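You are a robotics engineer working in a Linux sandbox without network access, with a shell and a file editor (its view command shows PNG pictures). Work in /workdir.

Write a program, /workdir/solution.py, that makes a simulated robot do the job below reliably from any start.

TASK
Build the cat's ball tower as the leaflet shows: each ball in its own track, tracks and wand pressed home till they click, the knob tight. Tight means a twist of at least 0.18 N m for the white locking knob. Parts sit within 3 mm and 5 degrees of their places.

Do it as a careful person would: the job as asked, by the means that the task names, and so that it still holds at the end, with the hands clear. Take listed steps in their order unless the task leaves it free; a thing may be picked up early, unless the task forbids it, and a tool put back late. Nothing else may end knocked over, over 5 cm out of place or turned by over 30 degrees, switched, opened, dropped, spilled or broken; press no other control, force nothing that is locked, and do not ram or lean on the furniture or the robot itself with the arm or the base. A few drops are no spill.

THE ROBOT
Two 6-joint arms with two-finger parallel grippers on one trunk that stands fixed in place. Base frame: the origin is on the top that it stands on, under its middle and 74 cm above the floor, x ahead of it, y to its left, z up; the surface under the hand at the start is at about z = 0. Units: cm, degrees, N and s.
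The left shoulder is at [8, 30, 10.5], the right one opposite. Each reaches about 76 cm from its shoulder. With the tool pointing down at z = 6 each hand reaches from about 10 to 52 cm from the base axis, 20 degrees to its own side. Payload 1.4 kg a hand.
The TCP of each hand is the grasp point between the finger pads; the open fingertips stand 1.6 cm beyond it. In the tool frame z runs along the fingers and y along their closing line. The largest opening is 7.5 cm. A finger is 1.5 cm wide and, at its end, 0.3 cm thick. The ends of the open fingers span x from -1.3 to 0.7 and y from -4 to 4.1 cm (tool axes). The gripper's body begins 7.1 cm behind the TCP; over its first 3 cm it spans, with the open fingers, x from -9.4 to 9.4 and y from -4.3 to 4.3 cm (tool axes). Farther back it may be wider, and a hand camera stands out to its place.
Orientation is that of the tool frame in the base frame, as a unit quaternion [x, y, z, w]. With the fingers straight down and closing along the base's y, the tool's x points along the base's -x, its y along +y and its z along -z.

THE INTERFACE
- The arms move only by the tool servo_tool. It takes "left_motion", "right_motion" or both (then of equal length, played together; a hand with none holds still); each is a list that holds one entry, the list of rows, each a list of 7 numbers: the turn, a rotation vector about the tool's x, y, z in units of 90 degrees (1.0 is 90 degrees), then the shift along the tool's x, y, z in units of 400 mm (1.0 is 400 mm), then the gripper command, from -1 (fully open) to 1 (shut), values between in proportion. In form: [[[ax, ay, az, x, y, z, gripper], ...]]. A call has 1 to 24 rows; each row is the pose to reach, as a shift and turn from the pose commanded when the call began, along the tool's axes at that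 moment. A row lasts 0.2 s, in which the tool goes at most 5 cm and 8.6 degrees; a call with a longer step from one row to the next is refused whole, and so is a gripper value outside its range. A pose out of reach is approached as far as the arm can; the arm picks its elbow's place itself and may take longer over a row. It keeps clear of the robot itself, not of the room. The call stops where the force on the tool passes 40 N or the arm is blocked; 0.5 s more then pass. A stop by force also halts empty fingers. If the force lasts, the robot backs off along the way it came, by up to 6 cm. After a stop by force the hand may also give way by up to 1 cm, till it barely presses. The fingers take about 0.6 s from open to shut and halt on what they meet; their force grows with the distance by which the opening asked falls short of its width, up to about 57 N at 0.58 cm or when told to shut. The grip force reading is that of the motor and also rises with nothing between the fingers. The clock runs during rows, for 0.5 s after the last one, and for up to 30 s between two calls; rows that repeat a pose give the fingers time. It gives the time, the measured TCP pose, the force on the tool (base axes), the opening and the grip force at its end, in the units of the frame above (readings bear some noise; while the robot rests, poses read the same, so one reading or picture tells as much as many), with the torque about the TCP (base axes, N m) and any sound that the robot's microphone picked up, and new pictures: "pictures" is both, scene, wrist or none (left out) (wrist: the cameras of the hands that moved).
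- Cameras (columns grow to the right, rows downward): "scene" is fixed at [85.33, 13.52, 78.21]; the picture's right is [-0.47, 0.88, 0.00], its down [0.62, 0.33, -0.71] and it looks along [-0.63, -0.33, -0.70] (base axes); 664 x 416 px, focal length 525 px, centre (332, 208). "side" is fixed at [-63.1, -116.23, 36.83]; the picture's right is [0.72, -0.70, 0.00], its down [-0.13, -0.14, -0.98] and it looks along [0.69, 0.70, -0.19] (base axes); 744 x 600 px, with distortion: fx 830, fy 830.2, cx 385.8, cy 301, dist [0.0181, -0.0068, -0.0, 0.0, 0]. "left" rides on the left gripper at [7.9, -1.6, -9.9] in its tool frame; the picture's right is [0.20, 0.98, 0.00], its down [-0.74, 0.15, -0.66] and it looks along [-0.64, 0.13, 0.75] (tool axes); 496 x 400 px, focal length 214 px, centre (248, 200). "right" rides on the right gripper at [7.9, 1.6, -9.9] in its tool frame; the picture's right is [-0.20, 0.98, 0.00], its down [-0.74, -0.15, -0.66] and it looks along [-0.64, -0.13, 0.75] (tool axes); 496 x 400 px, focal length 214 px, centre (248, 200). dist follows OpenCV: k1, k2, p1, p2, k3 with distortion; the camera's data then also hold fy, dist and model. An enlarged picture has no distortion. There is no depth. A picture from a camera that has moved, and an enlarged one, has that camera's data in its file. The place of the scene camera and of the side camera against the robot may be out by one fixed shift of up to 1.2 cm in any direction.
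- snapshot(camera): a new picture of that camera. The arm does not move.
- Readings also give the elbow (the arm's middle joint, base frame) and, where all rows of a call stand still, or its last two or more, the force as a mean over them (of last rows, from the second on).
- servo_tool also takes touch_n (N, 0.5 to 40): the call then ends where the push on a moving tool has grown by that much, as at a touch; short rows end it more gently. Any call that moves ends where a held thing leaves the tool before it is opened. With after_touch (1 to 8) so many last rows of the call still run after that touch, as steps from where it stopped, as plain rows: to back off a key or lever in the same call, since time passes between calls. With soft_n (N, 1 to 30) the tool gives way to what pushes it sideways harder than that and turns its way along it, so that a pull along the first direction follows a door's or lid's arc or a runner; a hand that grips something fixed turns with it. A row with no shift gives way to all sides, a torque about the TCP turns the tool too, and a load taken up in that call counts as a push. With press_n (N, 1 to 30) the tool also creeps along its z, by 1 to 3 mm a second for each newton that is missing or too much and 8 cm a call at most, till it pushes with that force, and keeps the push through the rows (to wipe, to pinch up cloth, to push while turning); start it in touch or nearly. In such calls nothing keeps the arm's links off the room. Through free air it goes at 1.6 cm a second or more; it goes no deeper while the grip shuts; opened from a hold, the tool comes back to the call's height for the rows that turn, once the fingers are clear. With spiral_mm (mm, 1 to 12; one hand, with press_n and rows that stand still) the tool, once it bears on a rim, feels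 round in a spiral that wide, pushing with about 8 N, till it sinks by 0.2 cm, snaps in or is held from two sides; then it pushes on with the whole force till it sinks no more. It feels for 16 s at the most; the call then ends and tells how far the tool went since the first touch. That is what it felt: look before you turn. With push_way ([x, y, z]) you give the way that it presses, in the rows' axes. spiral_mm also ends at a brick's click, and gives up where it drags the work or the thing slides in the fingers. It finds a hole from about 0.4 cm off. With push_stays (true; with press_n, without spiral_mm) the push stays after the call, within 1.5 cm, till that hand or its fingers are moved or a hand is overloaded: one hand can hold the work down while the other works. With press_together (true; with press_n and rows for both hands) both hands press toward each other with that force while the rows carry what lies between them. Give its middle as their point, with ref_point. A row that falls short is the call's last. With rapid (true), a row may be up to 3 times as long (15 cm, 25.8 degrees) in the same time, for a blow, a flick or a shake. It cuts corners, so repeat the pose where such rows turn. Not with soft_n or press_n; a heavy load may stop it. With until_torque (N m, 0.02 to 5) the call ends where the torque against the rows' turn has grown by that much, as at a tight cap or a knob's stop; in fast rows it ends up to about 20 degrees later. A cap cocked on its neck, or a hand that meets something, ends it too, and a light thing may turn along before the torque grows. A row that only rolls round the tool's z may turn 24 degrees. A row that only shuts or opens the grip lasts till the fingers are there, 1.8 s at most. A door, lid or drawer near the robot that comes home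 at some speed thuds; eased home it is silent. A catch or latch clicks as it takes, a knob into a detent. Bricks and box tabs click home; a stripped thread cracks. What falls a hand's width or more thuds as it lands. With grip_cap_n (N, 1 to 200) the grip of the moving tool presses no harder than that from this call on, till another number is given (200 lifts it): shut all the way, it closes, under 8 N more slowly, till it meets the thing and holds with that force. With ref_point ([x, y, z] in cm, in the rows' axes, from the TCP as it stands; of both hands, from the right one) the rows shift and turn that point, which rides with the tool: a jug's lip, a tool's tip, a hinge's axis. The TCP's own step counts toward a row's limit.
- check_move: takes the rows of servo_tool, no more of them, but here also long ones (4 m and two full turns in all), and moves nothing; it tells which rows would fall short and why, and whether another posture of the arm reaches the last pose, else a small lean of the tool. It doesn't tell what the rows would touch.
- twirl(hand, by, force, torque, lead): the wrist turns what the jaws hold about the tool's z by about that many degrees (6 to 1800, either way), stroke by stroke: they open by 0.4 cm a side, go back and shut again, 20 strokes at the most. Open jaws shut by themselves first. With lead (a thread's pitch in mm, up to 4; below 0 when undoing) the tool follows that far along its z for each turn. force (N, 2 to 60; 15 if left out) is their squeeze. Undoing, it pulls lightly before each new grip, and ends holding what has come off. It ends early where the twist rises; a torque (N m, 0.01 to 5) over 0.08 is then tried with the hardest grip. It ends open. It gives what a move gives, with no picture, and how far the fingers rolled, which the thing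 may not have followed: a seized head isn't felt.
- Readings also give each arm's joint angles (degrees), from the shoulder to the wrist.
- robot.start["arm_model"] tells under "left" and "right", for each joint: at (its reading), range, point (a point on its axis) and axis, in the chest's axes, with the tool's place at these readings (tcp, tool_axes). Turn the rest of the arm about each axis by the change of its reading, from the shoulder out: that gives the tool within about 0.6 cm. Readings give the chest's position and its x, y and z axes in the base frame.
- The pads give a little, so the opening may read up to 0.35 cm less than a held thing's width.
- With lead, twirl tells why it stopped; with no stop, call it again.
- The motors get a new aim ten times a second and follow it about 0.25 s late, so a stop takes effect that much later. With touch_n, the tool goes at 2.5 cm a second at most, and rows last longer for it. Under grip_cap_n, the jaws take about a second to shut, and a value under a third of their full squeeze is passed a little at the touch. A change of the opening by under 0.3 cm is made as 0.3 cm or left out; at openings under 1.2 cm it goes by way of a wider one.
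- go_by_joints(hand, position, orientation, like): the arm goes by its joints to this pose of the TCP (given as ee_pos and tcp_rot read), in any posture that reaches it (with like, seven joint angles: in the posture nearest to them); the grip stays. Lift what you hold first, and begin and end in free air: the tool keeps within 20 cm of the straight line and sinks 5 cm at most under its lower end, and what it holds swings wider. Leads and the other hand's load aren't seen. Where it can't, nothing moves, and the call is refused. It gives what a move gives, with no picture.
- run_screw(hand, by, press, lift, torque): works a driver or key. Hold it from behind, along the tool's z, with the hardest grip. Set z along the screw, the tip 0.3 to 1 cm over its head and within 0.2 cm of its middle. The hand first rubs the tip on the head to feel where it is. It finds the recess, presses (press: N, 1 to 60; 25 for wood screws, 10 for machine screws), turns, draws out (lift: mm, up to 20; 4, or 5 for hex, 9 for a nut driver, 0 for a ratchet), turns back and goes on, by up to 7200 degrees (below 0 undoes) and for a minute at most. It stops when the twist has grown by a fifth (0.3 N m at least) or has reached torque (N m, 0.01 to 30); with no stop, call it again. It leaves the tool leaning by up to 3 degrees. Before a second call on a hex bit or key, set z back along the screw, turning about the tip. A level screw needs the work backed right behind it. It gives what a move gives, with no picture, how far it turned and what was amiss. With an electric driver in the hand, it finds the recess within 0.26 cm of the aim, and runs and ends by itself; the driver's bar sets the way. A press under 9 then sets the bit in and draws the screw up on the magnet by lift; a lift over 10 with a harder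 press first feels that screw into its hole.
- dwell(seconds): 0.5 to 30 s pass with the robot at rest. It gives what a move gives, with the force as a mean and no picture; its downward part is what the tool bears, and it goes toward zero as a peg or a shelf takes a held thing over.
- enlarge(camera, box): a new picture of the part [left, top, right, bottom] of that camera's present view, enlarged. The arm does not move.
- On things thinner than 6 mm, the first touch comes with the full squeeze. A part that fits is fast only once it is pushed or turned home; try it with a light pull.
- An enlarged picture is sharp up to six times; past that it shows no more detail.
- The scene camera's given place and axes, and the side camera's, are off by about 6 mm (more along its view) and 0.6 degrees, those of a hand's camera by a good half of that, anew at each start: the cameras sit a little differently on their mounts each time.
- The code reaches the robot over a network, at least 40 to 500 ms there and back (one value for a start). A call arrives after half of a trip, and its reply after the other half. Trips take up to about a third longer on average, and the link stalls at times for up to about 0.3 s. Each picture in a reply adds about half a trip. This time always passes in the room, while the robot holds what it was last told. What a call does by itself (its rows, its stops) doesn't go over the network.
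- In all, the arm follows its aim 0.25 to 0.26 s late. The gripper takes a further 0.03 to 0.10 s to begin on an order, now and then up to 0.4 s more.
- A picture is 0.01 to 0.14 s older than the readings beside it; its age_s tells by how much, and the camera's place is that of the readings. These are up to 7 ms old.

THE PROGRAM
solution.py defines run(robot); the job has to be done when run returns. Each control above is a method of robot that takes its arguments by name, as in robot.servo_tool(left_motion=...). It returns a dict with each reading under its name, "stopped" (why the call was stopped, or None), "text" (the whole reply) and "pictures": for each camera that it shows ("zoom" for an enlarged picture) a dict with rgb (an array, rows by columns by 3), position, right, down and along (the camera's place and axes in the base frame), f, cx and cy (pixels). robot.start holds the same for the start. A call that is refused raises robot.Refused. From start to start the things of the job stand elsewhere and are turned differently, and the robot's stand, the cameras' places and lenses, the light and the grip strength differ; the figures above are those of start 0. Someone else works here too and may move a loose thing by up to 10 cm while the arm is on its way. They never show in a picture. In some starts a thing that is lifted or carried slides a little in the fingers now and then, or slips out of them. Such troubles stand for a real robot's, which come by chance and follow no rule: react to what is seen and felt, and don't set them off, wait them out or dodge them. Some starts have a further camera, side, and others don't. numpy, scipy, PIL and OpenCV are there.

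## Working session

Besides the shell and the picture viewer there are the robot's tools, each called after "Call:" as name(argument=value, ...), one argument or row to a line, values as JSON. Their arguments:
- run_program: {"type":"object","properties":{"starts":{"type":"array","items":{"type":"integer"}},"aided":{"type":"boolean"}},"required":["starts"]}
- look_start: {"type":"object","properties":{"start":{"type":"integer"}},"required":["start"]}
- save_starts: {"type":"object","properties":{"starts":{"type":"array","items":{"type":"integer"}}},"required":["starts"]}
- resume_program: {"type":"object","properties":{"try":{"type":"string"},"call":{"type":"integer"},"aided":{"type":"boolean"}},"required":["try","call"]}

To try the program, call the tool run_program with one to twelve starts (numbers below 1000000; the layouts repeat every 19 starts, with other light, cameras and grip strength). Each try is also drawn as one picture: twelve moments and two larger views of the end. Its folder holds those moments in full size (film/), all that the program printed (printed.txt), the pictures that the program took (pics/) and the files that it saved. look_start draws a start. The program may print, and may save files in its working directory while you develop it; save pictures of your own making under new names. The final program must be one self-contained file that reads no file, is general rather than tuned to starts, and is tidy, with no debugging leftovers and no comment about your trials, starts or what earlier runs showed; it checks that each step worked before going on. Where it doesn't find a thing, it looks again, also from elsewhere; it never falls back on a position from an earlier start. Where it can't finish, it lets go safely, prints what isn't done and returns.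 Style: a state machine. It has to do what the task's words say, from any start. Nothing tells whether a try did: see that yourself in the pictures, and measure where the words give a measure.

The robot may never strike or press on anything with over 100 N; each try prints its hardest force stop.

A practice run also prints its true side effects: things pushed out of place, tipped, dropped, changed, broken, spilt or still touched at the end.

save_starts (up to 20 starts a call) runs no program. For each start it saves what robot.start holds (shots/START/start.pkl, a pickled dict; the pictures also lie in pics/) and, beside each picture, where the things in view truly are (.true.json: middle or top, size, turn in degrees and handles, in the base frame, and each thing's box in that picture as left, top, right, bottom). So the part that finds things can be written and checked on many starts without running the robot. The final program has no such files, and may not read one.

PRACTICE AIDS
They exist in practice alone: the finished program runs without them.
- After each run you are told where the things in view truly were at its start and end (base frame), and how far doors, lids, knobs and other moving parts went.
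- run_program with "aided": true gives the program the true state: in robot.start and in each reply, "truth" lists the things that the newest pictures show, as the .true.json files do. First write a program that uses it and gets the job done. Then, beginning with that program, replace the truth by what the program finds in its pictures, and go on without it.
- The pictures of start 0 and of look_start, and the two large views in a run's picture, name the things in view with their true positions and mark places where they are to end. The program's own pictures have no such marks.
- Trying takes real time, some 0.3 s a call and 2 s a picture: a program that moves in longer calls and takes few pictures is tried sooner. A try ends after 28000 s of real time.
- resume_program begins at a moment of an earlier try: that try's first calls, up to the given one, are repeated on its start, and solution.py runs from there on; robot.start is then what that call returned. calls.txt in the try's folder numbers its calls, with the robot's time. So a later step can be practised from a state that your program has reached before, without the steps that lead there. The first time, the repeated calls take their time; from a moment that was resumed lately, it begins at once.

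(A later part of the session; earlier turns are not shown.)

```bash
cd /workdir; sed -n 1,420p solution.py
```

```text
"""Builds the cat's ball tower with two soft arms and their hand cameras.

The job is a state machine (class Job, at the end). Below it lie the arm (kinematics,
friction compensation, self-calibration), the planner (which hand, how far it leans) and
the vision (colour search, then an edge fit of each part's known turned profile).
Lengths are in cm. Angles are in radians unless they are called degrees.
"""
import re
from collections import Counter, namedtuple
from itertools import product

import cv2
import numpy as np
from scipy.spatial.transform import Rotation

UP = np.array([0.0, 0.0, 1.0])
DEG = np.pi / 180
HANDS = ("left", "right")
WIDE_OPEN = 7.5


# ---------------------------------------------------------------- geometry

def turn(vector):
    return Rotation.from_rotvec(vector).as_matrix()


def turn_of(matrix):
    return Rotation.from_matrix(matrix).as_rotvec()


def pose(rotation=None, position=(0.0, 0.0, 0.0)):
    result = np.eye(4)
    if rotation is not None:
        result[:3, :3] = rotation
    result[:3, 3] = position
    return result


def inverse(frame):
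    return pose(frame[:3, :3].T, -frame[:3, :3].T @ frame[:3, 3])


def carry(frame, points):
    return np.asarray(points) @ frame[:3, :3].T + frame[:3, 3]


def shifted(frame, shift):
    return pose(frame[:3, :3], frame[:3, 3] + shift)


def unit(vector):
    vector = np.asarray(vector, float)
    return vector / np.maximum(np.linalg.norm(vector, axis=-1, keepdims=True), 1e-9)


def swing(source, target):
    """The smallest rotation that takes one direction to another."""
    axis = np.cross(source, target)
    return turn(unit(axis) * np.arctan2(np.linalg.norm(axis), np.dot(source, target)))


def angle_between(first, second):
    return float(np.arccos(np.clip(np.dot(unit(first), unit(second)), -1, 1)))


def about(axis, angle):
    """Rotation about the x, y or z axis (0, 1 or 2)."""
    c, s = np.cos(angle), np.sin(angle)
    i, j = (axis + 1) % 3, (axis + 2) % 3
    result = np.eye(3)
    result[i, i], result[i, j], result[j, i], result[j, j] = c, -s, s, c
    return result


FINGERS_DOWN = np.diag([-1.0, 1.0, -1.0])


def attitude(heading, lean):
    """Fingers down, their tips leaning towards the heading, their closing line level."""
    return about(2, heading) @ about(1, -lean) @ FINGERS_DOWN


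# ---------------------------------------------------------------- kinematics

class Linkage:
    """Closed-form kinematics. Joints: yaw, shoulder, elbow, wrist pitch, side tilt, roll."""

    def __init__(self, model, chest):
        at, limits = np.radians(model["at"]), np.radians(model["range"])
        points, axes = np.array(model["point"]) + chest, np.array(model["axis"])
        self.base = points[0, :2]
        self.shoulder_out = np.linalg.norm(points[1, :2] - self.base)
        self.shoulder_up = points[1, 2]
        self.upper = np.linalg.norm(points[3] - points[1])
        self.fore = np.linalg.norm(points[4] - points[3])
        self.crook = at[1] + at[3] - np.arccos((points[4, 2] - points[3, 2]) / self.fore)
        centre = points[6] + axes[6] * np.dot(points[5] - points[6], axes[6])
        self.drop = np.linalg.norm(centre - points[4])
        self.tool = np.array(model["tool_axes"]) @ (np.array(model["tcp"]) + chest - centre)
        side = (limits[5, 1] - limits[5, 0]) / 2
        self.low = np.array([-140 * DEG, limits[1, 0], self.crook, limits[4, 0], -side, limits[6, 0]])
        self.high = np.array([140 * DEG, limits[1, 1], limits[3, 1], limits[4, 1], side, limits[6, 1]])

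    def chain(self, q):
        """Shoulder, elbow, wrist and wrist centre, and the tool's pose."""
        out = np.array([np.cos(q[0]), np.sin(q[0]), 0.0])
        points = [np.r_[self.base, self.shoulder_up] + self.shoulder_out * out]
        slopes = (q[1], q[1] + q[2] - self.crook, q[1] + q[2] + q[3])
        for length, slope in zip((self.upper, self.fore, self.drop), slopes):
            points.append(points[-1] + length * (np.sin(slope) * out + np.cos(slope) * UP))
        rotation = (about(2, q[0]) @ about(1, slopes[2] - np.pi) @ about(0, q[4])
                    @ FINGERS_DOWN @ about(2, q[5]))
        return np.array(points), pose(rotation, points[-1] + rotation @ self.tool)

    def forward(self, q):
        return self.chain(q)[1]

    def solve(self, frame):
        """Joints for a tool pose. Beyond the reach the elbow comes out below its limit."""
        centre = frame[:3, 3] - frame[:3, :3] @ self.tool
        offset = centre[:2] - self.base
        yaw = np.arctan2(offset[1], offset[0])
        local = about(2, -yaw) @ frame[:3, :3] @ FINGERS_DOWN
        pitch = np.arctan2(local[0, 2], local[2, 2])
        side = -np.arcsin(np.clip(local[1, 2], -1, 1))
        roll = -np.arctan2(local[1, 0], local[1, 1])
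        out = np.hypot(*offset) + self.drop * np.sin(pitch) - self.shoulder_out
        up = centre[2] + self.drop * np.cos(pitch) - self.shoulder_up
        cosine = (out ** 2 + up ** 2 - self.upper ** 2 - self.fore ** 2) / (2 * self.upper * self.fore)
        bend = np.arccos(max(cosine, -1)) if cosine <= 1 else -np.sqrt(cosine - 1)
        shoulder = np.arctan2(out, up) - np.arctan2(self.fore * np.sin(bend), self.upper + self.fore * np.cos(bend))
        elbow = bend + self.crook
        return np.array([yaw, shoulder, elbow, np.pi + pitch - shoulder - elbow, side, roll])

    def slack(self, q):
        """Distance from the nearest joint limit; a nearly straight elbow counts as one."""
        return min(np.min(q - self.low), np.min(self.high - q), (q[2] - self.crook - 14 * DEG) / 2)

    def jacobian(self, q):
        """Shift and turn of the tool (base axes) for each joint."""
        points, frame = self.chain(q)
        across = np.array([-np.sin(q[0]), np.cos(q[0]), 0.0])
        side = np.cross(across, unit(points[2] - points[3]))
        axes = np.array([UP, across, across, across, side, frame[:3, 2]])
        pivots = np.array([np.r_[self.base, 0.0], *points, points[3]])
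        return np.vstack([np.cross(axes, frame[:3, 3] - pivots).T, axes.T])

    def levers(self, q):
        """The lever of the hand's weight about each joint."""
        slopes = self.jacobian(q)
        return np.cross(slopes[3:, 5], 15 * UP) @ slopes[3:] - slopes[2]

    def dead_band(self, q):
        """How far friction lets each joint trail its command. The shoulder's grows with its load."""
        return np.radians([0.35, max(0.04 * self.levers(q)[1], 0.2), 0.95, 0.78, 0.62, 0.58])

    def heading(self, position):
        return np.arctan2(position[1] - self.base[1], position[0] - self.base[0])

    def radius(self, position):
        return np.hypot(position[1] - self.base[1], position[0] - self.base[0])

    def point(self, heading, radius, height):
        return np.r_[self.base + radius * np.array([np.cos(heading), np.sin(heading)]), height]

    def aimed(self, position, lean, twist=0.0):
        """A tool pose that leans away from the arm's base, twisted about the vertical."""
        return pose(attitude(self.heading(position) + twist, lean), position)


# ---------------------------------------------------------------- shapes

class Turned:
    """A turned solid about its z axis. The profile (radius, height) runs from its underside upwards."""

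    CELL = 0.02

    def __init__(self, colour, profile):
        self.colour, self.profile = colour, np.array(profile, float)
        self.radius, self.top = self.profile.max(0)
        self.bottom = self.profile[:, 1].min()
        closed = np.vstack([[0, self.profile[0, 1]], self.profile, [0, self.profile[-1, 1]]]) - [0, self.bottom]
        solid = np.zeros((int((self.top - self.bottom) / self.CELL) + 6, int(self.radius / self.CELL) + 4), np.uint8)
        cv2.fillPoly(solid, [np.round(closed / self.CELL + [0, 2]).astype(np.int32)], 1)
        self.solid = cv2.erode(solid, np.ones((3, 3), np.uint8)) > 0

    def raised(self, height):
        return Turned(self.colour, self.profile + [0, height])

    def lumps(self, eye):
        """Point sets whose convex hulls make up the solid."""
        rings = [ring_points(radius, height, np.arange(48) * np.pi / 24) for radius, height in self.profile]
        return [np.vstack(pair) for pair in zip(rings, rings[1:])]

    def edges(self, eye):
        """Points and tangents of the corners and side lines that are in view from the eye."""
        points, tangents = [], []
        for index, (radius, height) in enumerate(self.profile):
            count = int(np.clip(18 * radius, 20, 110))
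            angles = (np.arange(count) + 0.37 * index) * 2 * np.pi / count
            points.append(ring_points(radius, height, angles))
            tangents.append(ring_points(1.0, 0.0, angles + np.pi / 2))
        bearing, distance = np.arctan2(eye[1], eye[0]), np.hypot(eye[0], eye[1])
        for (radius, low), (upper_radius, high) in zip(self.profile, self.profile[1:]):
            if radius == upper_radius and high > low + 0.5 and distance > radius:
                heights = np.arange(low + 0.15, high - 0.1, 0.2)
                for side in (-1, 1):
                    points.append(ring_points(radius, heights, bearing + side * np.arccos(radius / distance)))
                    tangents.append(np.tile(UP, (len(heights), 1)))
        points, tangents = np.vstack(points), np.vstack(tangents)
        march = points[:, None] + unit(eye - points)[:, None] * np.geomspace(0.05, 16, 70)[:, None]
        rows = np.clip(np.round((march[..., 2] - self.bottom) / self.CELL + 2), 0, self.solid.shape[0] - 1)
        columns = np.minimum(np.round(np.hypot(march[..., 0], march[..., 1]) / self.CELL), self.solid.shape[1] - 1)
        seen = ~self.solid[rows.astype(int), columns.astype(int)].any(1)
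        return points[seen], tangents[seen]


class Pin(Turned):
    """A piece that may be sunk in a hole: it hides things, but its edges can't be relied on."""

    def edges(self, eye):
        return np.zeros((0, 3)), np.zeros((0, 3))


class Ball:
    def __init__(self, colour, radius, height):
        self.colour, self.radius, self.centre = colour, radius, height * UP
        self.top, self.bottom = height + radius, height - radius

    def raised(self, height):
        return Ball(self.colour, self.radius, self.centre[2] + height)

    def lumps(self, eye):
        return [self.edges(eye)[0]]

    def edges(self, eye):
        share = self.radius / np.linalg.norm(eye - self.centre)
        facing, angles = swing(UP, unit(eye - self.centre)), np.arange(60) * np.pi / 30
        rim = ring_points(self.radius * np.sqrt(1 - share ** 2), self.radius * share, angles)
        return self.centre + rim @ facing.T, ring_points(1.0, 0.0, angles + np.pi / 2) @ facing.T


def ring_points(radius, height, angle):
    return np.stack(np.broadcast_arrays(radius * np.cos(angle), radius * np.sin(angle), height), -1)


def track_profile(radius, rim, floor, peg, peg_top, peg_chamfer):
    """A dish with a rim, a ball channel, a platform, a hub and a peg."""
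    chamfer, inner, platform, hub, hub_top = 0.12, radius - 0.35, radius - 3.75, 2.1, floor + 4.2
    return [(radius, 0.1), (radius, rim - chamfer), (radius - chamfer, rim), (inner + chamfer, rim),
            (inner, rim - chamfer), (inner, floor), (platform, floor), (platform, floor + 1 - chamfer),
            (platform - chamfer, floor + 1), (hub, floor + 1), (hub, hub_top - chamfer), (hub - chamfer, hub_top),
            (peg, hub_top), (peg, peg_top - peg_chamfer), (peg - peg_chamfer, peg_top)]


SHAPES = {
    "foot": [Turned("purple", track_profile(8.85, 1.9, 0.7, 1.29, 5.9, 0.2))],
    "teal track": [Turned("teal", track_profile(7.65, 1.6, 0.4, 1.29, 5.6, 0.2))],
    "orange track": [Turned("orange", track_profile(6.45, 1.6, 0.4, 0.5, 7.4, 0.1))],
    "cover": [Turned("blue", [(5.2, 0), (5.2, 0.3), (1.8, 0.8), (1.8, 1.7), (1.7, 1.8), (0.625, 1.8)])],
    "knob": [Turned("white", [(1.65, 0), (1.7, 0.05), (1.7, 2.45), (1.65, 2.5), (0.3, 2.5)])],
    "wand": [Pin("red", [(0.28, 0), (0.28, 1.0)]), Turned("red", [(0.7, 1.0), (0.7, 2.45), (0.6, 2.55)]), Ball("red", 1.2, 7.8)],
    "yellow ball": [Ball("yellow", 1.75, 1.75)],
    "pink ball": [Ball("pink", 1.75, 1.75)],
    "green ball": [Ball("green", 1.75, 1.75)],
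}

# Middle and half width of the hue (degrees), and least saturation.
COLOURS = {"red": (2, 10, 0.35), "orange": (23, 11, 0.27), "yellow": (52, 17, 0.27), "green": (131, 20, 0.33),
           "teal": (182, 17, 0.22), "blue": (220, 19, 0.22), "purple": (270, 22, 0.2), "pink": (326, 24, 0.22)}

# A finger's outline in the tool frame, y counted outwards from its pad: from its back, over its tip, to its far side.
FINGER = np.array([(0.66, 2.09, -4.6), (0.64, 0.69, -1.24), (0.63, 0.22, 1.44), (0.6, 0.0, 1.42),
                   (-0.53, -0.07, 1.23), (-4.45, 0.18, -2.99)])


def finger_points(outline, gap, side):
    return (np.asarray(outline) + [0, gap / 2, 0]) * [1, side, 1]


def hand_lumps(gap):
    """The fingers and the gripper's body, as the hand camera sees them."""
    finger = [*FINGER, (0.8, 0.1, -7.0), (0.8, 2.5, -5.4), (0.8, 2.5, -7.5), (-8.0, 0.3, -7.0)]
    body = [(x, y, z) for x in (-9.0, 1.8) for y in (-5.0, 5.0) for z in (-7.0, -12.0)]
    return [finger_points(finger, gap, -1), finger_points(finger, gap, 1), np.array(body)]


# ---------------------------------------------------------------- pictures

class Picture:
    """A picture with its camera's pose, and a mask of what hides the table in it."""

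    def __init__(self, data):
        axes = Rotation.from_matrix(np.array([data["right"], data["down"], data["along"]]).T).as_matrix()
        self.camera = pose(axes, data["position"])
        self.f, self.centre = data["f"], np.array([data["cx"], data["cy"]]) - 0.5
        self.rgb = cv2.GaussianBlur(np.asarray(data["rgb"], np.float32), (0, 0), 0.7)
        self.hsv = cv2.cvtColor(self.rgb, cv2.COLOR_RGB2HSV)
        self.hidden = np.zeros(self.rgb.shape[:2], np.float32)
        self.tints = {}

    def blend(self, pictures):
        self.rgb = np.mean([picture.rgb for picture in pictures], 0)
        self.hsv = cv2.cvtColor(self.rgb, cv2.COLOR_RGB2HSV)

    def project(self, points):
        local = carry(inverse(self.camera), points)
        return self.f * local[..., :2] / np.maximum(local[..., 2:], 0.3) + self.centre

    def scale(self, point):
        """Pixels for a cm at that place."""
        return self.f / max(carry(inverse(self.camera), point)[2], 3.0)

    def tint(self, colour):
        """How surely each pixel has that colour, from 0 to 1."""
        if colour not in self.tints:
            hue, saturation, value = np.moveaxis(self.hsv, 2, 0)
            if colour == "white":
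                level = np.log(value + 20) / np.log(2.0) - 8.1
                self.tints[colour] = (1 + level / 1.5) * np.clip((0.4 - saturation) / 0.1, 0.7, 1)
            else:
                middle, width, least = COLOURS[colour]
                off = np.abs((hue - middle + 180) % 360 - 180)
                least = least * np.interp(value, (225, 250), (1, 0.55)).astype(np.float32)
                self.tints[colour] = (np.clip((width - off) / 4 + 0.5, 0, 1) * np.clip((saturation - least) / 0.1 + 0.5, 0, 1)
                                      * np.clip(value / 12 - 1, 0, 1))
        return self.tints[colour]

    def mask(self, lumps, frame):
        result = np.zeros(self.hidden.shape, np.float32)
        for lump in lumps:
            pixels = np.round(16 * np.clip(self.project(carry(frame, lump)), -4000, 4000)).astype(np.int32)
            cv2.fillConvexPoly(result, cv2.convexHull(pixels), 1.0, shift=4)
        return result

    def shape_mask(self, shapes, frame):
        eye = carry(inverse(frame), self.camera[:3, 3])
        return self.mask([lump for shape in shapes for lump in shape.lumps(eye)], frame)

    def area_in_view(self, shapes, place):
        return (self.shape_mask(shapes, pose(None, place)) * (1 - self.hidden)).sum() / self.scale(place) ** 2

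    def hide(self, mask, margin):
        self.hidden = np.maximum(self.hidden, grown(mask, margin))

    def normals(self, points, tangents):
        pixels = self.project(points)
        along = unit(self.project(points + 0.02 * tangents) - pixels)
        return pixels, np.c_[along[:, 1], -along[:, 0]]

    def edge_strength(self, pixels, normals):
        step = np.linalg.norm(sample(self.rgb, pixels + normals) - sample(self.rgb, pixels - normals), axis=-1)
        return step / (sample(self.hsv[..., 2], pixels) + 40)

    def nearest_edges(self, pixels, normals, reach):
        """The offset of the nearest clear edge along each normal, and how far it can be trusted."""
        offsets = np.arange(-reach - 0.5, reach + 0.6, 0.5)
        strength = self.edge_strength(pixels[:, None] + normals[:, None] * offsets[:, None], 0.8 * normals[:, None])
        return peaks(strength, offsets, np.sqrt(np.minimum(strength, 0.3)) * np.exp(-2.5 * (offsets / reach) ** 2), 0.12)

    def best_shift(self, points, tangents, reach):
        """The shift, up to the reach along each axis, that best lays the points on edges of the picture."""
        normals, best = self.normals(points, tangents)[1], np.zeros(3)
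        if len(points):
            cube, step = np.stack(np.meshgrid(*[np.arange(-8, 9)] * 3), -1).reshape(-1, 3), np.asarray(reach) / 8
            for _ in range(3):
                shifts, width = best + step * cube, max(0.8 * step.max() * self.scale(points.mean(0)), 0.8)
                strength = self.edge_strength(self.project(points + shifts[:, None]), width * normals)
                merit = np.sqrt(np.minimum(strength, 0.5)).mean(1) - 0.02 * ((shifts / reach) ** 2).sum(1)
                best, step = shifts[merit.argmax()], step / 3.5
        return best

    def colour_edges(self, colour, pixels, outward, reach):
        """The offset along each outward normal at which the colour ends, and how far it can be trusted."""
        offsets = np.linspace(-reach, reach, 31)
        places = pixels[:, None] + outward[:, None] * offsets[:, None]
        steps = np.array([1.0, 2.0, 3.5]) * max(1.0, reach / 12)
        tint = self.tint(colour)
        drop = np.mean([sample(tint, places - step * outward[:, None]) - sample(tint, places + step * outward[:, None])
                        for step in steps], 0)
        drop *= 1 - sample(self.hidden, places + steps[-1] * outward[:, None], 1.0)
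        return peaks(drop, offsets, drop * np.exp(-0.7 * (offsets / reach) ** 2), 0.8)


def sample(image, pixels, outside=0.0):
    flat = np.asarray(pixels, np.float32).reshape(-1, 2)
    padded = np.zeros((-(-max(len(flat), 1) // 1024) * 1024, 2), np.float32)
    padded[:len(flat)] = flat
    values = cv2.remap(image, padded.reshape(-1, 1024, 2), None, cv2.INTER_LINEAR, borderValue=outside)
    return values.reshape(len(padded), -1)[:len(flat)].reshape(np.shape(pixels)[:-1] + image.shape[2:])


def grown(mask, margin):
    size = 2 * int(round(abs(margin))) + 1
    return (cv2.dilate if margin > 0 else cv2.erode)(mask, cv2.getStructuringElement(cv2.MORPH_ELLIPSE, (size, size)))


def peaks(values, offsets, merit, clear):
    """In each row the local maximum of the most merit: its offset, and a weight that is 1 from 'clear' on."""
    is_peak = (values[:, 1:-1] >= values[:, :-2]) & (values[:, 1:-1] > values[:, 2:])
    rows, best = np.arange(len(values)), (is_peak * merit[:, 1:-1]).argmax(1) + 1
    before, peak, after = (values[rows, best + k] for k in (-1, 0, 1))
    between = np.clip(0.5 * (before - after) / np.minimum(before - 2 * peak + after, -1e-6), -0.5, 0.5)
    weight = is_peak[rows, best - 1] * np.clip((peak / clear - 0.25) / 0.75, 0, 1)
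    return offsets[best] + between * (offsets[1] - offsets[0]), weight


# ---------------------------------------------------------------- fitting

def nudged(frame, change):
    """The frame shifted by the first three numbers, and tilted about x and y by the last two."""
    return pose(turn([change[3], change[4], 0.0]) @ frame[:3, :3], frame[:3, 3] + change[:3])


class Fit:
    """Fits a stack of shapes, lowest first, to a picture: place and tilt, each held loosely to a guess.

    spread tells how far the guess may be out: sideways, in height and in tilt.
    riders are shapes that sit loosely on the stack: they only hide a part of it.
```

View /workdir/runs/040_start9008/film.png

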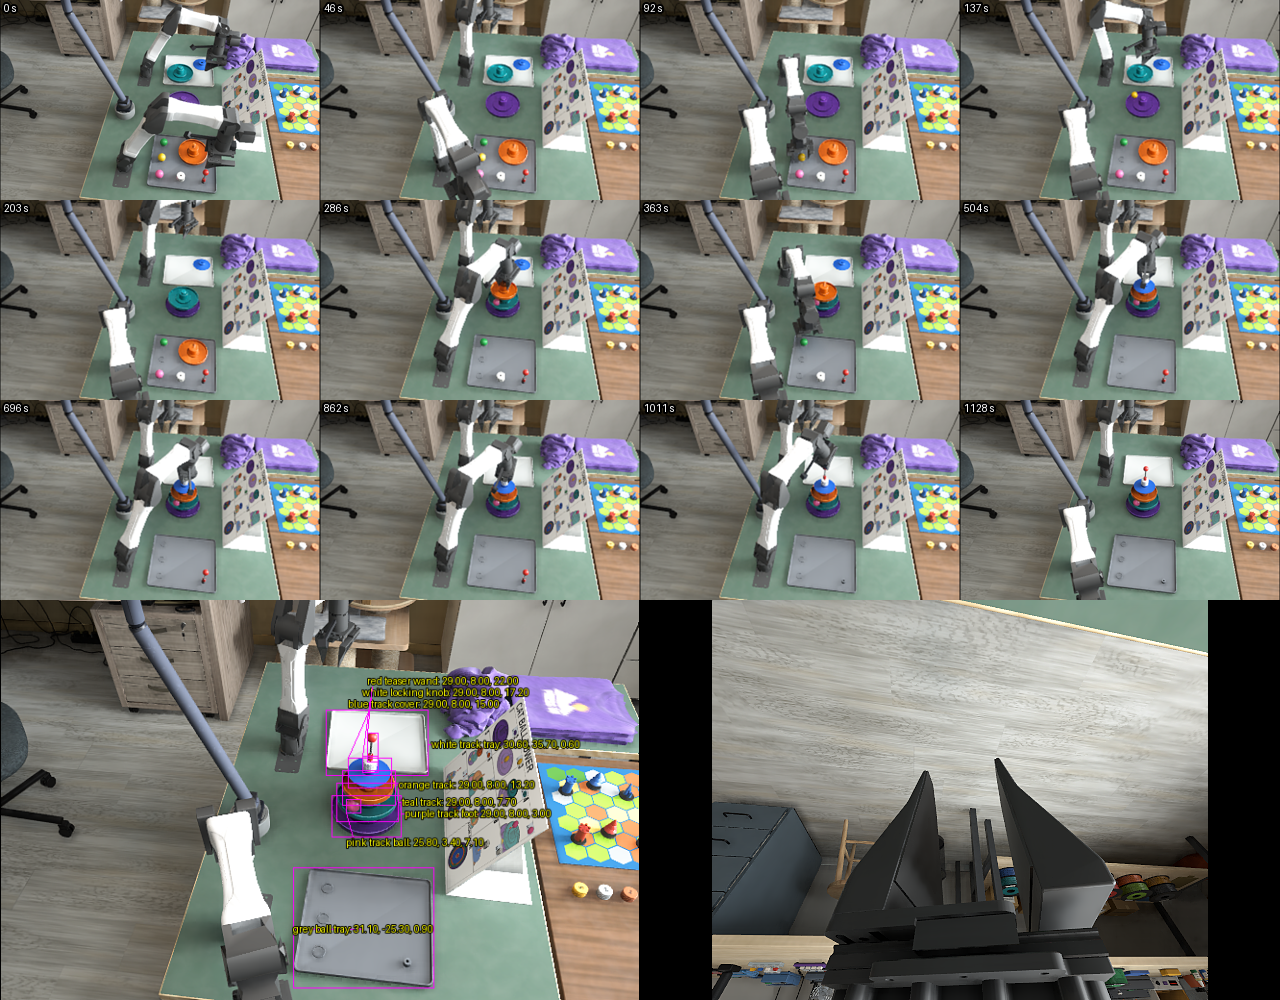

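```bash
cd /workdir; for d in runs/040_*; do echo "== $d"; cat $d/printed.txt; cmp $d/solution.py solution.py; done
```

```text
== runs/040_start9001
The knob is tight: it stood 0.35 N m.
The ball tower is built.
== runs/040_start9002
The knob is tight: it stood 0.33 N m.
The ball tower is built.
== runs/040_start9003
The knob is tight: it stood 0.41 N m.
The ball tower is built.
== runs/040_start9004
approach: the cover has moved
approach: the cover is not where it was
The knob is tight: it stood 0.42 N m.
The ball tower is built.
== runs/040_start9005
The knob is tight: it stood 0.43 N m.
The ball tower is built.
== runs/040_start9006
The knob is tight: it stood 0.33 N m.
The ball tower is built.
== runs/040_start9007
The knob is tight: it stood 0.42 N m.
The ball tower is built.
== runs/040_start9008
verify: the yellow ball is not seen in its place
The knob is tight: it stood 0.40 N m.
The ball tower is built.
== runs/040_start9009
approach: the orange track has moved
The knob is tight: it stood 0.33 N m.
The ball tower is built.
== runs/040_start9010
The knob is tight: it stood 0.34 N m.
The ball tower is built.
== runs/040_start9011
The knob is tight: it stood 0.35 N m.
The ball tower is built.
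== runs/040_start9012
The knob is tight: it stood 0.39 N m.
The ball tower is built.
```

Call:
run_program(
  starts=[9013,9014,9015,9016,9017,9018,9019,61001,72002,83003,94004,105005],
)

```text
start 9013: the program ran to its end; ended at 905 s after 523 calls; force stops 0; side effects: none; picture: runs/041_start9013/film.png
truly, at the start (base frame, cm): purple track foot middle [27.8, -25.6, 3.0], turned 47.0 degrees; yellow track ball middle [20.8, -55.8, 2.2], turned -88.0 degrees; pink track ball middle [21.1, -63.8, 2.2], turned -88.0 degrees; green track ball middle [20.5, -47.8, 2.2], turned -88.0 degrees; blue track cover middle [32.9, 14.7, 1.3], turned -72.0 degrees; teal track middle [23.7, 1.7, 3.2], turned -72.0 degrees; orange track middle [34.1, -50.3, 4.1], turned -88.0 degrees; white locking knob middle [30.1, -63.5, 1.7], turned -88.0 degrees; red teaser wand middle [39.6, -63.6, 5.2], turned -88.0 degrees; ball tower leaflet middle [58.5, -29.6, 13.3], turned -91.0 degrees; purple t-shirt middle [59.2, 23.8, 4.4], its own corners (two of the hem, then the upper outer ends) [[49.8, 23.0, 0.3], [60.2, 25.6, 0.2], [51.1, 10.9, 1.2], [52.3, 29.7, 0.1]], the middle of its top edge [70.2, 20.6, 0.5], 12% lying open; white track tray middle [27.3, 6.6, 0.6], turned -72.0 degrees; grey ball tray middle [30.3, -55.4, 0.9], turned -88.0 degrees; mainboard middle [22.0, 23.4, -25.5], turned -90.0 degrees; black mainboard tray middle [25.0, 25.4, -27.8], turned -90.0 degrees; beige component tray middle [25.0, -29.8, -27.6], turned -90.0 degrees
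truly, at the end (base frame, cm): purple track foot middle [27.7, -25.8, 3.0], turned 47.0 degrees; yellow track ball middle [34.4, -24.1, 2.5], turned -13.0 degrees; pink track ball middle [33.0, -24.3, 7.1], turned -33.0 degrees; green track ball middle [32.0, -24.9, 11.7], turned -17.0 degrees; blue track cover middle [27.7, -25.8, 15.0], turned -121.0 degrees; teal track middle [27.7, -25.8, 7.7], turned -122.0 degrees; orange track middle [27.7, -25.8, 13.2], turned -38.0 degrees; white locking knob middle [27.7, -25.8, 17.2], turned 19.0 degrees; red teaser wand middle [27.7, -25.8, 22.0], turned -30.0 degrees; grey ball tray middle [30.3, -55.4, 0.9], turned -88.0 degrees
truly, parts that move: brown mailer right outer wall turns from 90 (shut) to 0 (open) degrees: -0 at the start, -0 to -0 on the way, -0 at the end
The knob is tight: it stood 0.33 N m.
The ball tower is built.

start 9014: the program ran to its end; ended at 946 s after 545 calls; force stops 0; side effects: none; picture: runs/041_start9014/film.png
truly, at the start (base frame, cm): purple track foot middle [28.7, 11.6, 3.0], turned 124.0 degrees; yellow track ball middle [18.7, -15.5, 2.2], turned -91.0 degrees; pink track ball middle [18.6, -23.5, 2.2], turned -91.0 degrees; green track ball middle [18.8, -7.5, 2.2], turned -91.0 degrees; blue track cover middle [38.9, 46.2, 1.3], turned -92.0 degrees; teal track middle [25.7, 37.3, 3.2], turned -92.0 degrees; orange track middle [32.2, -10.6, 4.1], turned -91.0 degrees; white locking knob middle [27.6, -23.6, 1.7], turned -91.0 degrees; red teaser wand middle [37.1, -24.2, 5.2], turned -91.0 degrees; white track tray middle [30.9, 40.6, 0.6], turned -92.0 degrees; grey ball tray middle [28.2, -15.6, 0.9], turned -91.0 degrees; ball tower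 leaflet middle [58.4, 14.3, 13.3], turned -90.0 degrees; white button tray middle [55.0, 10.2, -14.4], turned -90.0 degrees; purple t-shirt middle [59.2, 63.8, 4.4], its own corners (two of the hem, then the upper outer ends) [[49.8, 63.0, 0.3], [60.2, 65.6, 0.2], [51.1, 50.9, 1.2], [52.3, 69.7, 0.1]], the middle of its top edge [70.2, 60.6, 0.5], 12% lying open; model tower middle [83.0, 33.0, 0.6], turned -172.0 degrees
truly, at the end (base frame, cm): purple track foot middle [28.6, 11.4, 3.0], turned 123.0 degrees; yellow track ball middle [23.4, 15.5, 2.5], turned -57.0 degrees; pink track ball middle [26.2, 6.4, 7.1], turned -27.0 degrees; green track ball middle [25.0, 13.7, 11.7], turned -58.0 degrees; blue track cover middle [28.6, 11.3, 15.0], turned -160.0 degrees; teal track middle [28.6, 11.4, 7.7], turned -154.0 degrees; orange track middle [28.6, 11.4, 13.2], turned -74.0 degrees; white locking knob middle [28.6, 11.4, 17.2], turned -20.0 degrees; red teaser wand middle [28.6, 11.4, 22.0], turned -39.0 degrees; white track tray middle [30.9, 40.6, 0.6], turned -92.0 degrees; grey ball tray middle [28.2, -15.6, 0.9], turned -91.0 degrees
The knob is tight: it stood 0.36 N m.
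The ball tower is built.

start 9015: the program ran to its end; ended at 978 s after 514 calls; force stops 0; side effects: none; picture: runs/041_start9015/film.png
truly, at the start (base frame, cm): purple track foot middle [24.4, 17.8, 3.0], turned 33.0 degrees; yellow track ball middle [18.7, -15.8, 2.2], turned -82.0 degrees; pink track ball middle [19.8, -23.8, 2.2], turned -82.0 degrees; green track ball middle [17.6, -7.9, 2.2], turned -82.0 degrees; blue track cover middle [38.8, 52.0, 1.3], turned -92.0 degrees; teal track middle [25.7, 43.1, 3.2], turned -92.0 degrees; orange track middle [31.3, -9.0, 4.1], turned -82.0 degrees; white locking knob middle [28.7, -22.5, 1.7], turned -82.0 degrees; red teaser wand middle [38.2, -21.7, 5.2], turned -82.0 degrees; ball tower leaflet middle [57.2, 15.7, 13.3], turned -91.0 degrees; white track tray middle [30.8, 46.3, 0.6], turned -92.0 degrees; grey ball tray middle [28.1, -14.5, 0.9], turned -82.0 degrees; purple t-shirt middle [59.2, 63.8, 4.4], its own corners (two of the hem, then the upper outer ends) [[49.8, 63.0, 0.3], [60.2, 65.6, 0.2], [51.1, 50.9, 1.2], [52.3, 69.7, 0.1]], the middle of its top edge [70.2, 60.6, 0.5], 12% lying open; model tower middle [83.0, 33.0, 0.6], turned -172.0 degrees
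truly, at the end (base frame, cm): purple track foot middle [24.2, 17.6, 3.0], turned 33.0 degrees; yellow track ball middle [29.9, 13.8, 2.5], turned -42.0 degrees; pink track ball middle [28.8, 14.5, 7.1], turned -43.0 degrees; green track ball middle [27.9, 15.2, 11.7], turned -56.0 degrees; blue track cover middle [24.3, 17.6, 15.0], turned -161.0 degrees; teal track middle [24.2, 17.6, 7.7], turned -161.0 degrees; orange track middle [24.2, 17.6, 13.2], turned -60.0 degrees; white locking knob middle [24.2, 17.6, 17.2], turned -7.0 degrees; red teaser wand middle [24.2, 17.6, 22.0], turned -59.0 degrees; white track tray middle [30.8, 46.3, 0.6], turned -92.0 degrees; grey ball tray middle [28.1, -14.5, 0.9], turned -82.0 degrees
The knob is tight: it stood 0.34 N m.
The ball tower is built.

start 9016: the program ran to its end; ended at 949 s after 522 calls; force stops 0; side effects: none; picture: runs/041_start9016/film.png
truly, at the start (base frame, cm): purple track foot middle [30.4, 16.8, 3.0], turned 30.0 degrees; yellow track ball middle [17.1, -14.9, 2.2], turned -89.0 degrees; pink track ball middle [17.3, -22.9, 2.2], turned -89.0 degrees; green track ball middle [17.0, -6.9, 2.2], turned -89.0 degrees; blue track cover middle [38.2, 50.3, 1.3], turned -96.0 degrees; teal track middle [24.5, 42.3, 3.2], turned -96.0 degrees; orange track middle [30.5, -9.7, 4.1], turned -89.0 degrees; white locking knob middle [26.3, -22.7, 1.7], turned -89.0 degrees; red teaser wand middle [35.8, -23.1, 5.2], turned -89.0 degrees; white track tray middle [29.8, 45.2, 0.6], turned -96.0 degrees; grey ball tray middle [26.6, -14.7, 0.9], turned -89.0 degrees; ball tower leaflet middle [58.2, 14.3, 13.3], turned -89.0 degrees; purple t-shirt middle [59.2, 63.8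, 4.4], its own corners (two of the hem, then the upper outer ends) [[49.8, 63.0, 0.3], [60.2, 65.6, 0.2], [51.1, 50.9, 1.2], [52.3, 69.7, 0.1]], the middle of its top edge [70.2, 60.6, 0.5], 12% lying open; model tower middle [83.0, 33.0, 0.6], turned -172.0 degrees
truly, at the end (base frame, cm): purple track foot middle [30.5, 16.7, 3.0], turned 30.0 degrees; yellow track ball middle [27.6, 10.5, 2.5], turned -61.0 degrees; pink track ball middle [27.7, 11.8, 7.1], turned -11.0 degrees; green track ball middle [26.4, 18.2, 11.7], turned -37.0 degrees; blue track cover middle [30.5, 16.7, 15.0], turned -159.0 degrees; teal track middle [30.5, 16.7, 7.7], turned -160.0 degrees; orange track middle [30.5, 16.7, 13.2], turned -60.0 degrees; white locking knob middle [30.5, 16.7, 17.2], turned -6.0 degrees; red teaser wand middle [30.5, 16.7, 22.0], turned -58.0 degrees; white track tray middle [29.8, 45.2, 0.6], turned -96.0 degrees; grey ball tray middle [26.6, -14.7, 0.9], turned -89.0 degrees
truly, parts that move: brown mailer right front ear turns from 90 (shut) to 0 (open) degrees: -0 at the start, -0 to -0 on the way, -0 at the end
The knob is tight: it stood 0.36 N m.
The ball tower is built.

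start 9017: the program ran to its end; ended at 920 s after 547 calls; force stops 0; side effects: none; picture: runs/041_start9017/film.png
truly, at the start (base frame, cm): purple track foot middle [26.2, 14.2, 3.0], turned -86.0 degrees; yellow track ball middle [19.5, -14.2, 2.2], turned -92.0 degrees; pink track ball middle [19.1, -22.2, 2.2], turned -92.0 degrees; green track ball middle [19.8, -6.2, 2.2], turned -92.0 degrees; blue track cover middle [34.4, 55.4, 1.3], turned -86.0 degrees; teal track middle [22.3, 45.0, 3.2], turned -86.0 degrees; orange track middle [33.1, -9.7, 4.1], turned -92.0 degrees; white locking knob middle [28.1, -22.5, 1.7], turned -92.0 degrees; red teaser wand middle [37.6, -23.4, 5.2], turned -92.0 degrees; ball tower leaflet middle [58.3, 17.0, 13.3], turned -87.0 degrees; grey ball tray middle [28.9, -14.6, 0.9], turned -92.0 degrees; white track tray middle [27.0, 48.8, 0.6], turned -86.0 degrees; purple t-shirt middle [59.2, 63.8, 4.4], its own corners (two of the hem, then the upper outer ends) [[49.8, 63.0, 0.3], [60.2, 65.6, 0.2], [51.1, 50.9, 1.2], [52.3, 69.7, 0.1]], the middle of its top edge [70.2, 60.6, 0.5], 12% lying open; model tower middle [83.0, 33.0, 0.6], turned -172.0 degrees
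truly, at the end (base frame, cm): purple track foot middle [26.0, 14.1, 3.0], turned -87.0 degrees; yellow track ball middle [23.2, 8.0, 2.5], turned -79.0 degrees; pink track ball middle [30.0, 10.3, 7.1], turned -48.0 degrees; green track ball middle [29.4, 11.4, 11.7], turned -53.0 degrees; blue track cover middle [26.0, 14.1, 15.0], turned -161.0 degrees; teal track middle [26.0, 14.1, 7.7], turned -170.0 degrees; orange track middle [26.0, 14.1, 13.2], turned -75.0 degrees; white locking knob middle [26.0, 14.1, 17.2], turned -20.0 degrees; red teaser wand middle [26.0, 14.1, 22.0], turned -37.0 degrees; white track tray middle [27.0, 48.8, 0.6], turned -86.0 degrees; grey ball tray middle [28.9, -14.6, 0.9], turned -92.0 degrees
The knob is tight: it stood 0.39 N m.
The ball tower is built.

start 9018: the program ran to its end; ended at 1062 s after 512 calls; force stops 0; side effects: none; picture: runs/041_start9018/film.png
truly, at the start (base frame, cm): purple track foot middle [24.0, -24.3, 3.0], turned 172.0 degrees; yellow track ball middle [18.2, -57.3, 2.2], turned -77.0 degrees; pink track ball middle [19.9, -65.1, 2.2], turned -77.0 degrees; green track ball middle [16.4, -49.5, 2.2], turned -77.0 degrees; blue track cover middle [36.6, 8.8, 1.3], turned -106.0 degrees; teal track middle [21.6, 3.3, 3.2], turned -106.0 degrees; orange track middle [30.3, -49.5, 4.1], turned -77.0 degrees; white locking knob middle [28.7, -63.2, 1.7], turned -77.0 degrees; red teaser wand middle [38.1, -61.6, 5.2], turned -77.0 degrees; ball tower leaflet middle [57.0, -22.9, 13.3], turned -89.0 degrees; purple t-shirt middle [59.2, 23.8, 4.4], its own corners (two of the hem, then the upper outer ends) [[49.8, 23.0, 0.3], [60.2, 25.6, 0.2], [51.1, 10.9, 1.2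], [52.3, 29.7, 0.1]], the middle of its top edge [70.2, 20.6, 0.5], 12% lying open; white track tray middle [27.4, 5.2, 0.6], turned -106.0 degrees; teal lever tray middle [55.0, 25.4, -13.9], turned -90.0 degrees; white button tray middle [55.0, -29.8, -14.4], turned -90.0 degrees; grey ball tray middle [27.4, -55.3, 0.9], turned -77.0 degrees; orange storey tray middle [55.0, 25.4, -27.9], turned -90.0 degrees
truly, at the end (base frame, cm): purple track foot middle [24.1, -24.7, 3.0], turned 172.0 degrees; yellow track ball middle [30.5, -22.5, 2.5], turned 10.0 degrees; pink track ball middle [29.3, -22.8, 7.1], turned 14.0 degrees; green track ball middle [28.1, -23.5, 11.7], turned 9.0 degrees; blue track cover middle [24.1, -24.6, 15.0], turned -141.0 degrees; teal track middle [24.1, -24.7, 7.7], turned -155.0 degrees; orange track middle [24.1, -24.7, 13.2], turned -18.0 degrees; white locking knob middle [24.1, -24.7, 17.2], turned 26.0 degrees; red teaser wand middle [24.1, -24.7, 22.0], turned -14.0 degrees; grey ball tray middle [27.4, -55.3, 0.9], turned -77.0 degrees
The knob is tight: it stood 0.40 N m.
The ball tower is built.

start 9019: the program ran to its end; ended at 1197 s after 664 calls; force stops 0; side effects: none; picture: runs/041_start9019/film.png
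truly, at the start (base frame, cm): purple track foot middle [25.0, 15.8, 3.0], turned 147.0 degrees; yellow track ball middle [19.9, -14.4, 2.2], turned -96.0 degrees; pink track ball middle [19.1, -22.3, 2.2], turned -96.0 degrees; green track ball middle [20.7, -6.4, 2.2], turned -96.0 degrees; blue track cover middle [37.6, 49.4, 1.3], turned -98.0 degrees; teal track middle [23.6, 41.8, 3.2], turned -98.0 degrees; orange track middle [33.9, -10.7, 4.1], turned -96.0 degrees; white locking knob middle [28.1, -23.2, 1.7], turned -96.0 degrees; red teaser wand middle [37.5, -24.7, 5.2], turned -96.0 degrees; grey ball tray middle [29.4, -15.3, 0.9], turned -96.0 degrees; white track tray middle [29.0, 44.6, 0.6], turned -98.0 degrees; ball tower leaflet middle [56.4, 14.1, 13.3], turned -91.0 degrees; purple t-shirt middle [59.2, 63.8, 4.4], its own corners (two of the hem, then the upper outer ends) [[49.8, 63.0, 0.3], [60.2, 65.6, 0.2], [51.1, 50.9, 1.2], [52.3, 69.7, 0.1]], the middle of its top edge [70.2, 60.6, 0.5], 12% lying open; model tower middle [83.0, 33.0, 0.6], turned -172.0 degrees
truly, at the end (base frame, cm): purple track foot middle [24.9, 15.6, 3.0], turned 147.0 degrees; yellow track ball middle [22.2, 9.3, 2.5], turned -77.0 degrees; pink track ball middle [29.2, 12.0, 7.1], turned -56.0 degrees; green track ball middle [28.8, 13.4, 11.7], turned -115.0 degrees; blue track cover middle [24.9, 15.6, 15.0], turned -168.0 degrees; teal track middle [24.9, 15.6, 7.7], turned -174.0 degrees; orange track middle [24.9, 15.6, 13.2], turned -82.0 degrees; white locking knob middle [24.9, 15.6, 17.2], turned -22.0 degrees; red teaser wand middle [24.9, 15.6, 22.0], turned -38.0 degrees; white track tray middle [29.0, 44.6, 0.6], turned -98.0 degrees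; grey ball tray middle [29.4, -15.3, 0.9], turned -96.0 degrees
approach: the teal track has moved
carry_over: the orange track is not in the fingers
insert: the foot is not where it was
insert: the foot is not where it was
The knob is tight: it stood 0.37 N m.
The ball tower is built.

start 61001: the program ran to its end; ended at 925 s after 536 calls; force stops 0; side effects: none; picture: runs/041_start61001/film.png
truly, at the start (base frame, cm): purple track foot middle [26.2, 14.2, 3.0], turned -86.0 degrees; yellow track ball middle [19.5, -14.2, 2.2], turned -92.0 degrees; pink track ball middle [19.1, -22.2, 2.2], turned -92.0 degrees; green track ball middle [19.8, -6.2, 2.2], turned -92.0 degrees; blue track cover middle [34.4, 55.4, 1.3], turned -86.0 degrees; teal track middle [22.3, 45.0, 3.2], turned -86.0 degrees; orange track middle [33.1, -9.7, 4.1], turned -92.0 degrees; white locking knob middle [28.1, -22.5, 1.7], turned -92.0 degrees; red teaser wand middle [37.6, -23.4, 5.2], turned -92.0 degrees; ball tower leaflet middle [58.3, 17.0, 13.3], turned -87.0 degrees; grey ball tray middle [28.9, -14.6, 0.9], turned -92.0 degrees; white track tray middle [27.0, 48.8, 0.6], turned -86.0 degrees; purple t-shirt middle [59.2, 63.8, 4.4], its own corners (two of the hem, then the upper outer ends) [[49.8, 63.0, 0.3], [60.2, 65.6, 0.2], [51.1, 50.9, 1.2], [52.3, 69.7, 0.1]], the middle of its top edge [70.2, 60.6, 0.5], 12% lying open; model tower middle [83.0, 33.0, 0.6], turned -172.0 degrees
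truly, at the end (base frame, cm): purple track foot middle [26.1, 14.2, 3.0], turned -86.0 degrees; yellow track ball middle [23.4, 7.9, 2.5], turned -78.0 degrees; pink track ball middle [23.8, 9.1, 7.1], turned -10.0 degrees; green track ball middle [29.3, 11.3, 11.7], turned -61.0 degrees; blue track cover middle [26.1, 14.2, 15.0], turned -168.0 degrees; teal track middle [26.1, 14.2, 7.7], turned -169.0 degrees; orange track middle [26.1, 14.2, 13.2], turned -75.0 degrees; white locking knob middle [26.1, 14.2, 17.2], turned -22.0 degrees; red teaser wand middle [26.1, 14.2, 22.0], turned -37.0 degrees; white track tray middle [27.0, 48.8, 0.6], turned -86.0 degrees; grey ball tray middle [29.0, -14.6, 0.9], turned -92.0 degrees
The knob is tight: it stood 0.40 N m.
The ball tower is built.

start 72002: the program ran to its end; ended at 1094 s after 544 calls; force stops 0; side effects: none; picture: runs/041_start72002/film.png
truly, at the start (base frame, cm): purple track foot middle [26.2, 14.2, 3.0], turned -86.0 degrees; yellow track ball middle [19.5, -14.2, 2.2], turned -92.0 degrees; pink track ball middle [19.1, -22.2, 2.2], turned -92.0 degrees; green track ball middle [19.8, -6.2, 2.2], turned -92.0 degrees; blue track cover middle [34.4, 55.4, 1.3], turned -86.0 degrees; teal track middle [22.3, 45.0, 3.2], turned -86.0 degrees; orange track middle [33.1, -9.7, 4.1], turned -92.0 degrees; white locking knob middle [28.1, -22.5, 1.7], turned -92.0 degrees; red teaser wand middle [37.6, -23.4, 5.2], turned -92.0 degrees; ball tower leaflet middle [58.3, 17.0, 13.3], turned -87.0 degrees; grey ball tray middle [28.9, -14.6, 0.9], turned -92.0 degrees; white track tray middle [27.0, 48.8, 0.6], turned -86.0 degrees; purple t-shirt middle [59.2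, 63.8, 4.4], its own corners (two of the hem, then the upper outer ends) [[49.8, 63.0, 0.3], [60.2, 65.6, 0.2], [51.1, 50.9, 1.2], [52.3, 69.7, 0.1]], the middle of its top edge [70.2, 60.6, 0.5], 12% lying open; model tower middle [83.0, 33.0, 0.6], turned -172.0 degrees
truly, at the end (base frame, cm): purple track foot middle [26.2, 14.2, 3.0], turned -87.0 degrees; yellow track ball middle [23.5, 8.0, 2.5], turned -79.0 degrees; pink track ball middle [30.0, 10.4, 7.1], turned -45.0 degrees; green track ball middle [29.7, 11.6, 11.7], turned -80.0 degrees; blue track cover middle [26.2, 14.2, 15.0], turned -154.0 degrees; teal track middle [26.2, 14.2, 7.7], turned -170.0 degrees; orange track middle [26.2, 14.2, 13.2], turned -76.0 degrees; white locking knob middle [26.2, 14.2, 17.2], turned -20.0 degrees; red teaser wand middle [26.2, 14.2, 22.0], turned -37.0 degrees; white track tray middle [27.0, 48.8, 0.6], turned -86.0 degrees; grey ball tray middle [28.9, -14.6, 0.9], turned -92.0 degrees
truly, parts that move: brown mailer right front ear turns from 90 (shut) to 0 (open) degrees: -0 at the start, -0 to -0 on the way, -0 at the end
The knob is tight: it stood 0.34 N m.
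The ball tower is built.

start 83003: the program ran to its end; ended at 1246 s after 587 calls; force stops 0; side effects: none; picture: runs/041_start83003/film.png
truly, at the start (base frame, cm): purple track foot middle [26.2, 14.2, 3.0], turned -86.0 degrees; yellow track ball middle [19.5, -14.2, 2.2], turned -92.0 degrees; pink track ball middle [19.1, -22.2, 2.2], turned -92.0 degrees; green track ball middle [19.8, -6.2, 2.2], turned -92.0 degrees; blue track cover middle [34.4, 55.4, 1.3], turned -86.0 degrees; teal track middle [22.3, 45.0, 3.2], turned -86.0 degrees; orange track middle [33.1, -9.7, 4.1], turned -92.0 degrees; white locking knob middle [28.1, -22.5, 1.7], turned -92.0 degrees; red teaser wand middle [37.6, -23.4, 5.2], turned -92.0 degrees; ball tower leaflet middle [58.3, 17.0, 13.3], turned -87.0 degrees; grey ball tray middle [28.9, -14.6, 0.9], turned -92.0 degrees; white track tray middle [27.0, 48.8, 0.6], turned -86.0 degrees; purple t-shirt middle [59.2, 63.8, 4.4], its own corners (two of the hem, then the upper outer ends) [[49.8, 63.0, 0.3], [60.2, 65.6, 0.2], [51.1, 50.9, 1.2], [52.3, 69.7, 0.1]], the middle of its top edge [70.2, 60.6, 0.5], 12% lying open; model tower middle [83.0, 33.0, 0.6], turned -172.0 degrees
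truly, at the end (base frame, cm): purple track foot middle [26.0, 14.1, 3.0], turned -86.0 degrees; yellow track ball middle [23.3, 7.8, 2.5], turned -78.0 degrees; pink track ball middle [23.8, 9.0, 7.1], turned -10.0 degrees; green track ball middle [29.3, 11.3, 11.7], turned -61.0 degrees; blue track cover middle [26.0, 14.1, 15.0], turned -164.0 degrees; teal track middle [26.0, 14.1, 7.7], turned -170.0 degrees; orange track middle [26.0, 14.1, 13.2], turned -75.0 degrees; white locking knob middle [26.0, 14.1, 17.2], turned -23.0 degrees; red teaser wand middle [26.0, 14.1, 22.0], turned -37.0 degrees; white track tray middle [27.0, 48.8, 0.6], turned -86.0 degrees; grey ball tray middle [28.9, -14.6, 0.9], turned -92.0 degrees
The knob is tight: it stood 0.45 N m.
The ball tower is built.

start 94004: the program ran to its end; ended at 1017 s after 530 calls; force stops 0; side effects: none; picture: runs/041_start94004/film.png
truly, at the start (base frame, cm): purple track foot middle [26.2, 14.2, 3.0], turned -86.0 degrees; yellow track ball middle [19.5, -14.2, 2.2], turned -92.0 degrees; pink track ball middle [19.1, -22.2, 2.2], turned -92.0 degrees; green track ball middle [19.8, -6.2, 2.2], turned -92.0 degrees; blue track cover middle [34.4, 55.4, 1.3], turned -86.0 degrees; teal track middle [22.3, 45.0, 3.2], turned -86.0 degrees; orange track middle [33.1, -9.7, 4.1], turned -92.0 degrees; white locking knob middle [28.1, -22.5, 1.7], turned -92.0 degrees; red teaser wand middle [37.6, -23.4, 5.2], turned -92.0 degrees; ball tower leaflet middle [58.3, 17.0, 13.3], turned -87.0 degrees; grey ball tray middle [28.9, -14.6, 0.9], turned -92.0 degrees; white track tray middle [27.0, 48.8, 0.6], turned -86.0 degrees; purple t-shirt middle [59.2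, 63.8, 4.4], its own corners (two of the hem, then the upper outer ends) [[49.8, 63.0, 0.3], [60.2, 65.6, 0.2], [51.1, 50.9, 1.2], [52.3, 69.7, 0.1]], the middle of its top edge [70.2, 60.6, 0.5], 12% lying open; model tower middle [83.0, 33.0, 0.6], turned -172.0 degrees
truly, at the end (base frame, cm): purple track foot middle [26.1, 14.2, 3.0], turned -86.0 degrees; yellow track ball middle [23.2, 8.0, 2.5], turned -77.0 degrees; pink track ball middle [30.2, 10.7, 7.1], turned -62.0 degrees; green track ball middle [29.3, 11.5, 11.7], turned -61.0 degrees; blue track cover middle [26.1, 14.2, 15.0], turned -170.0 degrees; teal track middle [26.1, 14.2, 7.7], turned -168.0 degrees; orange track middle [26.1, 14.2, 13.2], turned -54.0 degrees; white locking knob middle [26.1, 14.2, 17.2], turned -21.0 degrees; red teaser wand middle [26.1, 14.2, 22.0], turned -37.0 degrees; white track tray middle [27.0, 48.8, 0.6], turned -86.0 degrees; grey ball tray middle [28.9, -14.6, 0.9], turned -92.0 degrees
approach: the orange track has moved
The knob is tight: it stood 0.38 N m.
The ball tower is built.

start 105005: the program ran to its end; ended at 967 s after 567 calls; force stops 0; side effects: none; picture: runs/041_start105005/film.png
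truly, at the start (base frame, cm): purple track foot middle [26.2, 14.2, 3.0], turned -86.0 degrees; yellow track ball middle [19.5, -14.2, 2.2], turned -92.0 degrees; pink track ball middle [19.1, -22.2, 2.2], turned -92.0 degrees; green track ball middle [19.8, -6.2, 2.2], turned -92.0 degrees; blue track cover middle [34.4, 55.4, 1.3], turned -86.0 degrees; teal track middle [22.3, 45.0, 3.2], turned -86.0 degrees; orange track middle [33.1, -9.7, 4.1], turned -92.0 degrees; white locking knob middle [28.1, -22.5, 1.7], turned -92.0 degrees; red teaser wand middle [37.6, -23.4, 5.2], turned -92.0 degrees; ball tower leaflet middle [58.3, 17.0, 13.3], turned -87.0 degrees; grey ball tray middle [28.9, -14.6, 0.9], turned -92.0 degrees; white track tray middle [27.0, 48.8, 0.6], turned -86.0 degrees; purple t-shirt middle [59.2, 63.8, 4.4], its own corners (two of the hem, then the upper outer ends) [[49.8, 63.0, 0.3], [60.2, 65.6, 0.2], [51.1, 50.9, 1.2], [52.3, 69.7, 0.1]], the middle of its top edge [70.2, 60.6, 0.5], 12% lying open; model tower middle [83.0, 33.0, 0.6], turned -172.0 degrees
truly, at the end (base frame, cm): purple track foot middle [26.2, 14.2, 3.0], turned -86.0 degrees; yellow track ball middle [23.4, 8.1, 2.5], turned -78.0 degrees; pink track ball middle [23.9, 9.1, 7.1], turned -10.0 degrees; green track ball middle [29.4, 11.4, 11.7], turned -61.0 degrees; blue track cover middle [26.2, 14.2, 15.0], turned -169.0 degrees; teal track middle [26.2, 14.2, 7.7], turned -170.0 degrees; orange track middle [26.2, 14.2, 13.2], turned -75.0 degrees; white locking knob middle [26.2, 14.2, 17.2], turned -22.0 degrees; red teaser wand middle [26.2, 14.2, 22.0], turned -37.0 degrees; white track tray middle [27.0, 48.8, 0.6], turned -86.0 degrees; grey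 ball tray middle [28.9, -14.6, 0.9], turned -92.0 degrees
The knob is tight: it stood 0.37 N m.
The ball tower is built.
```

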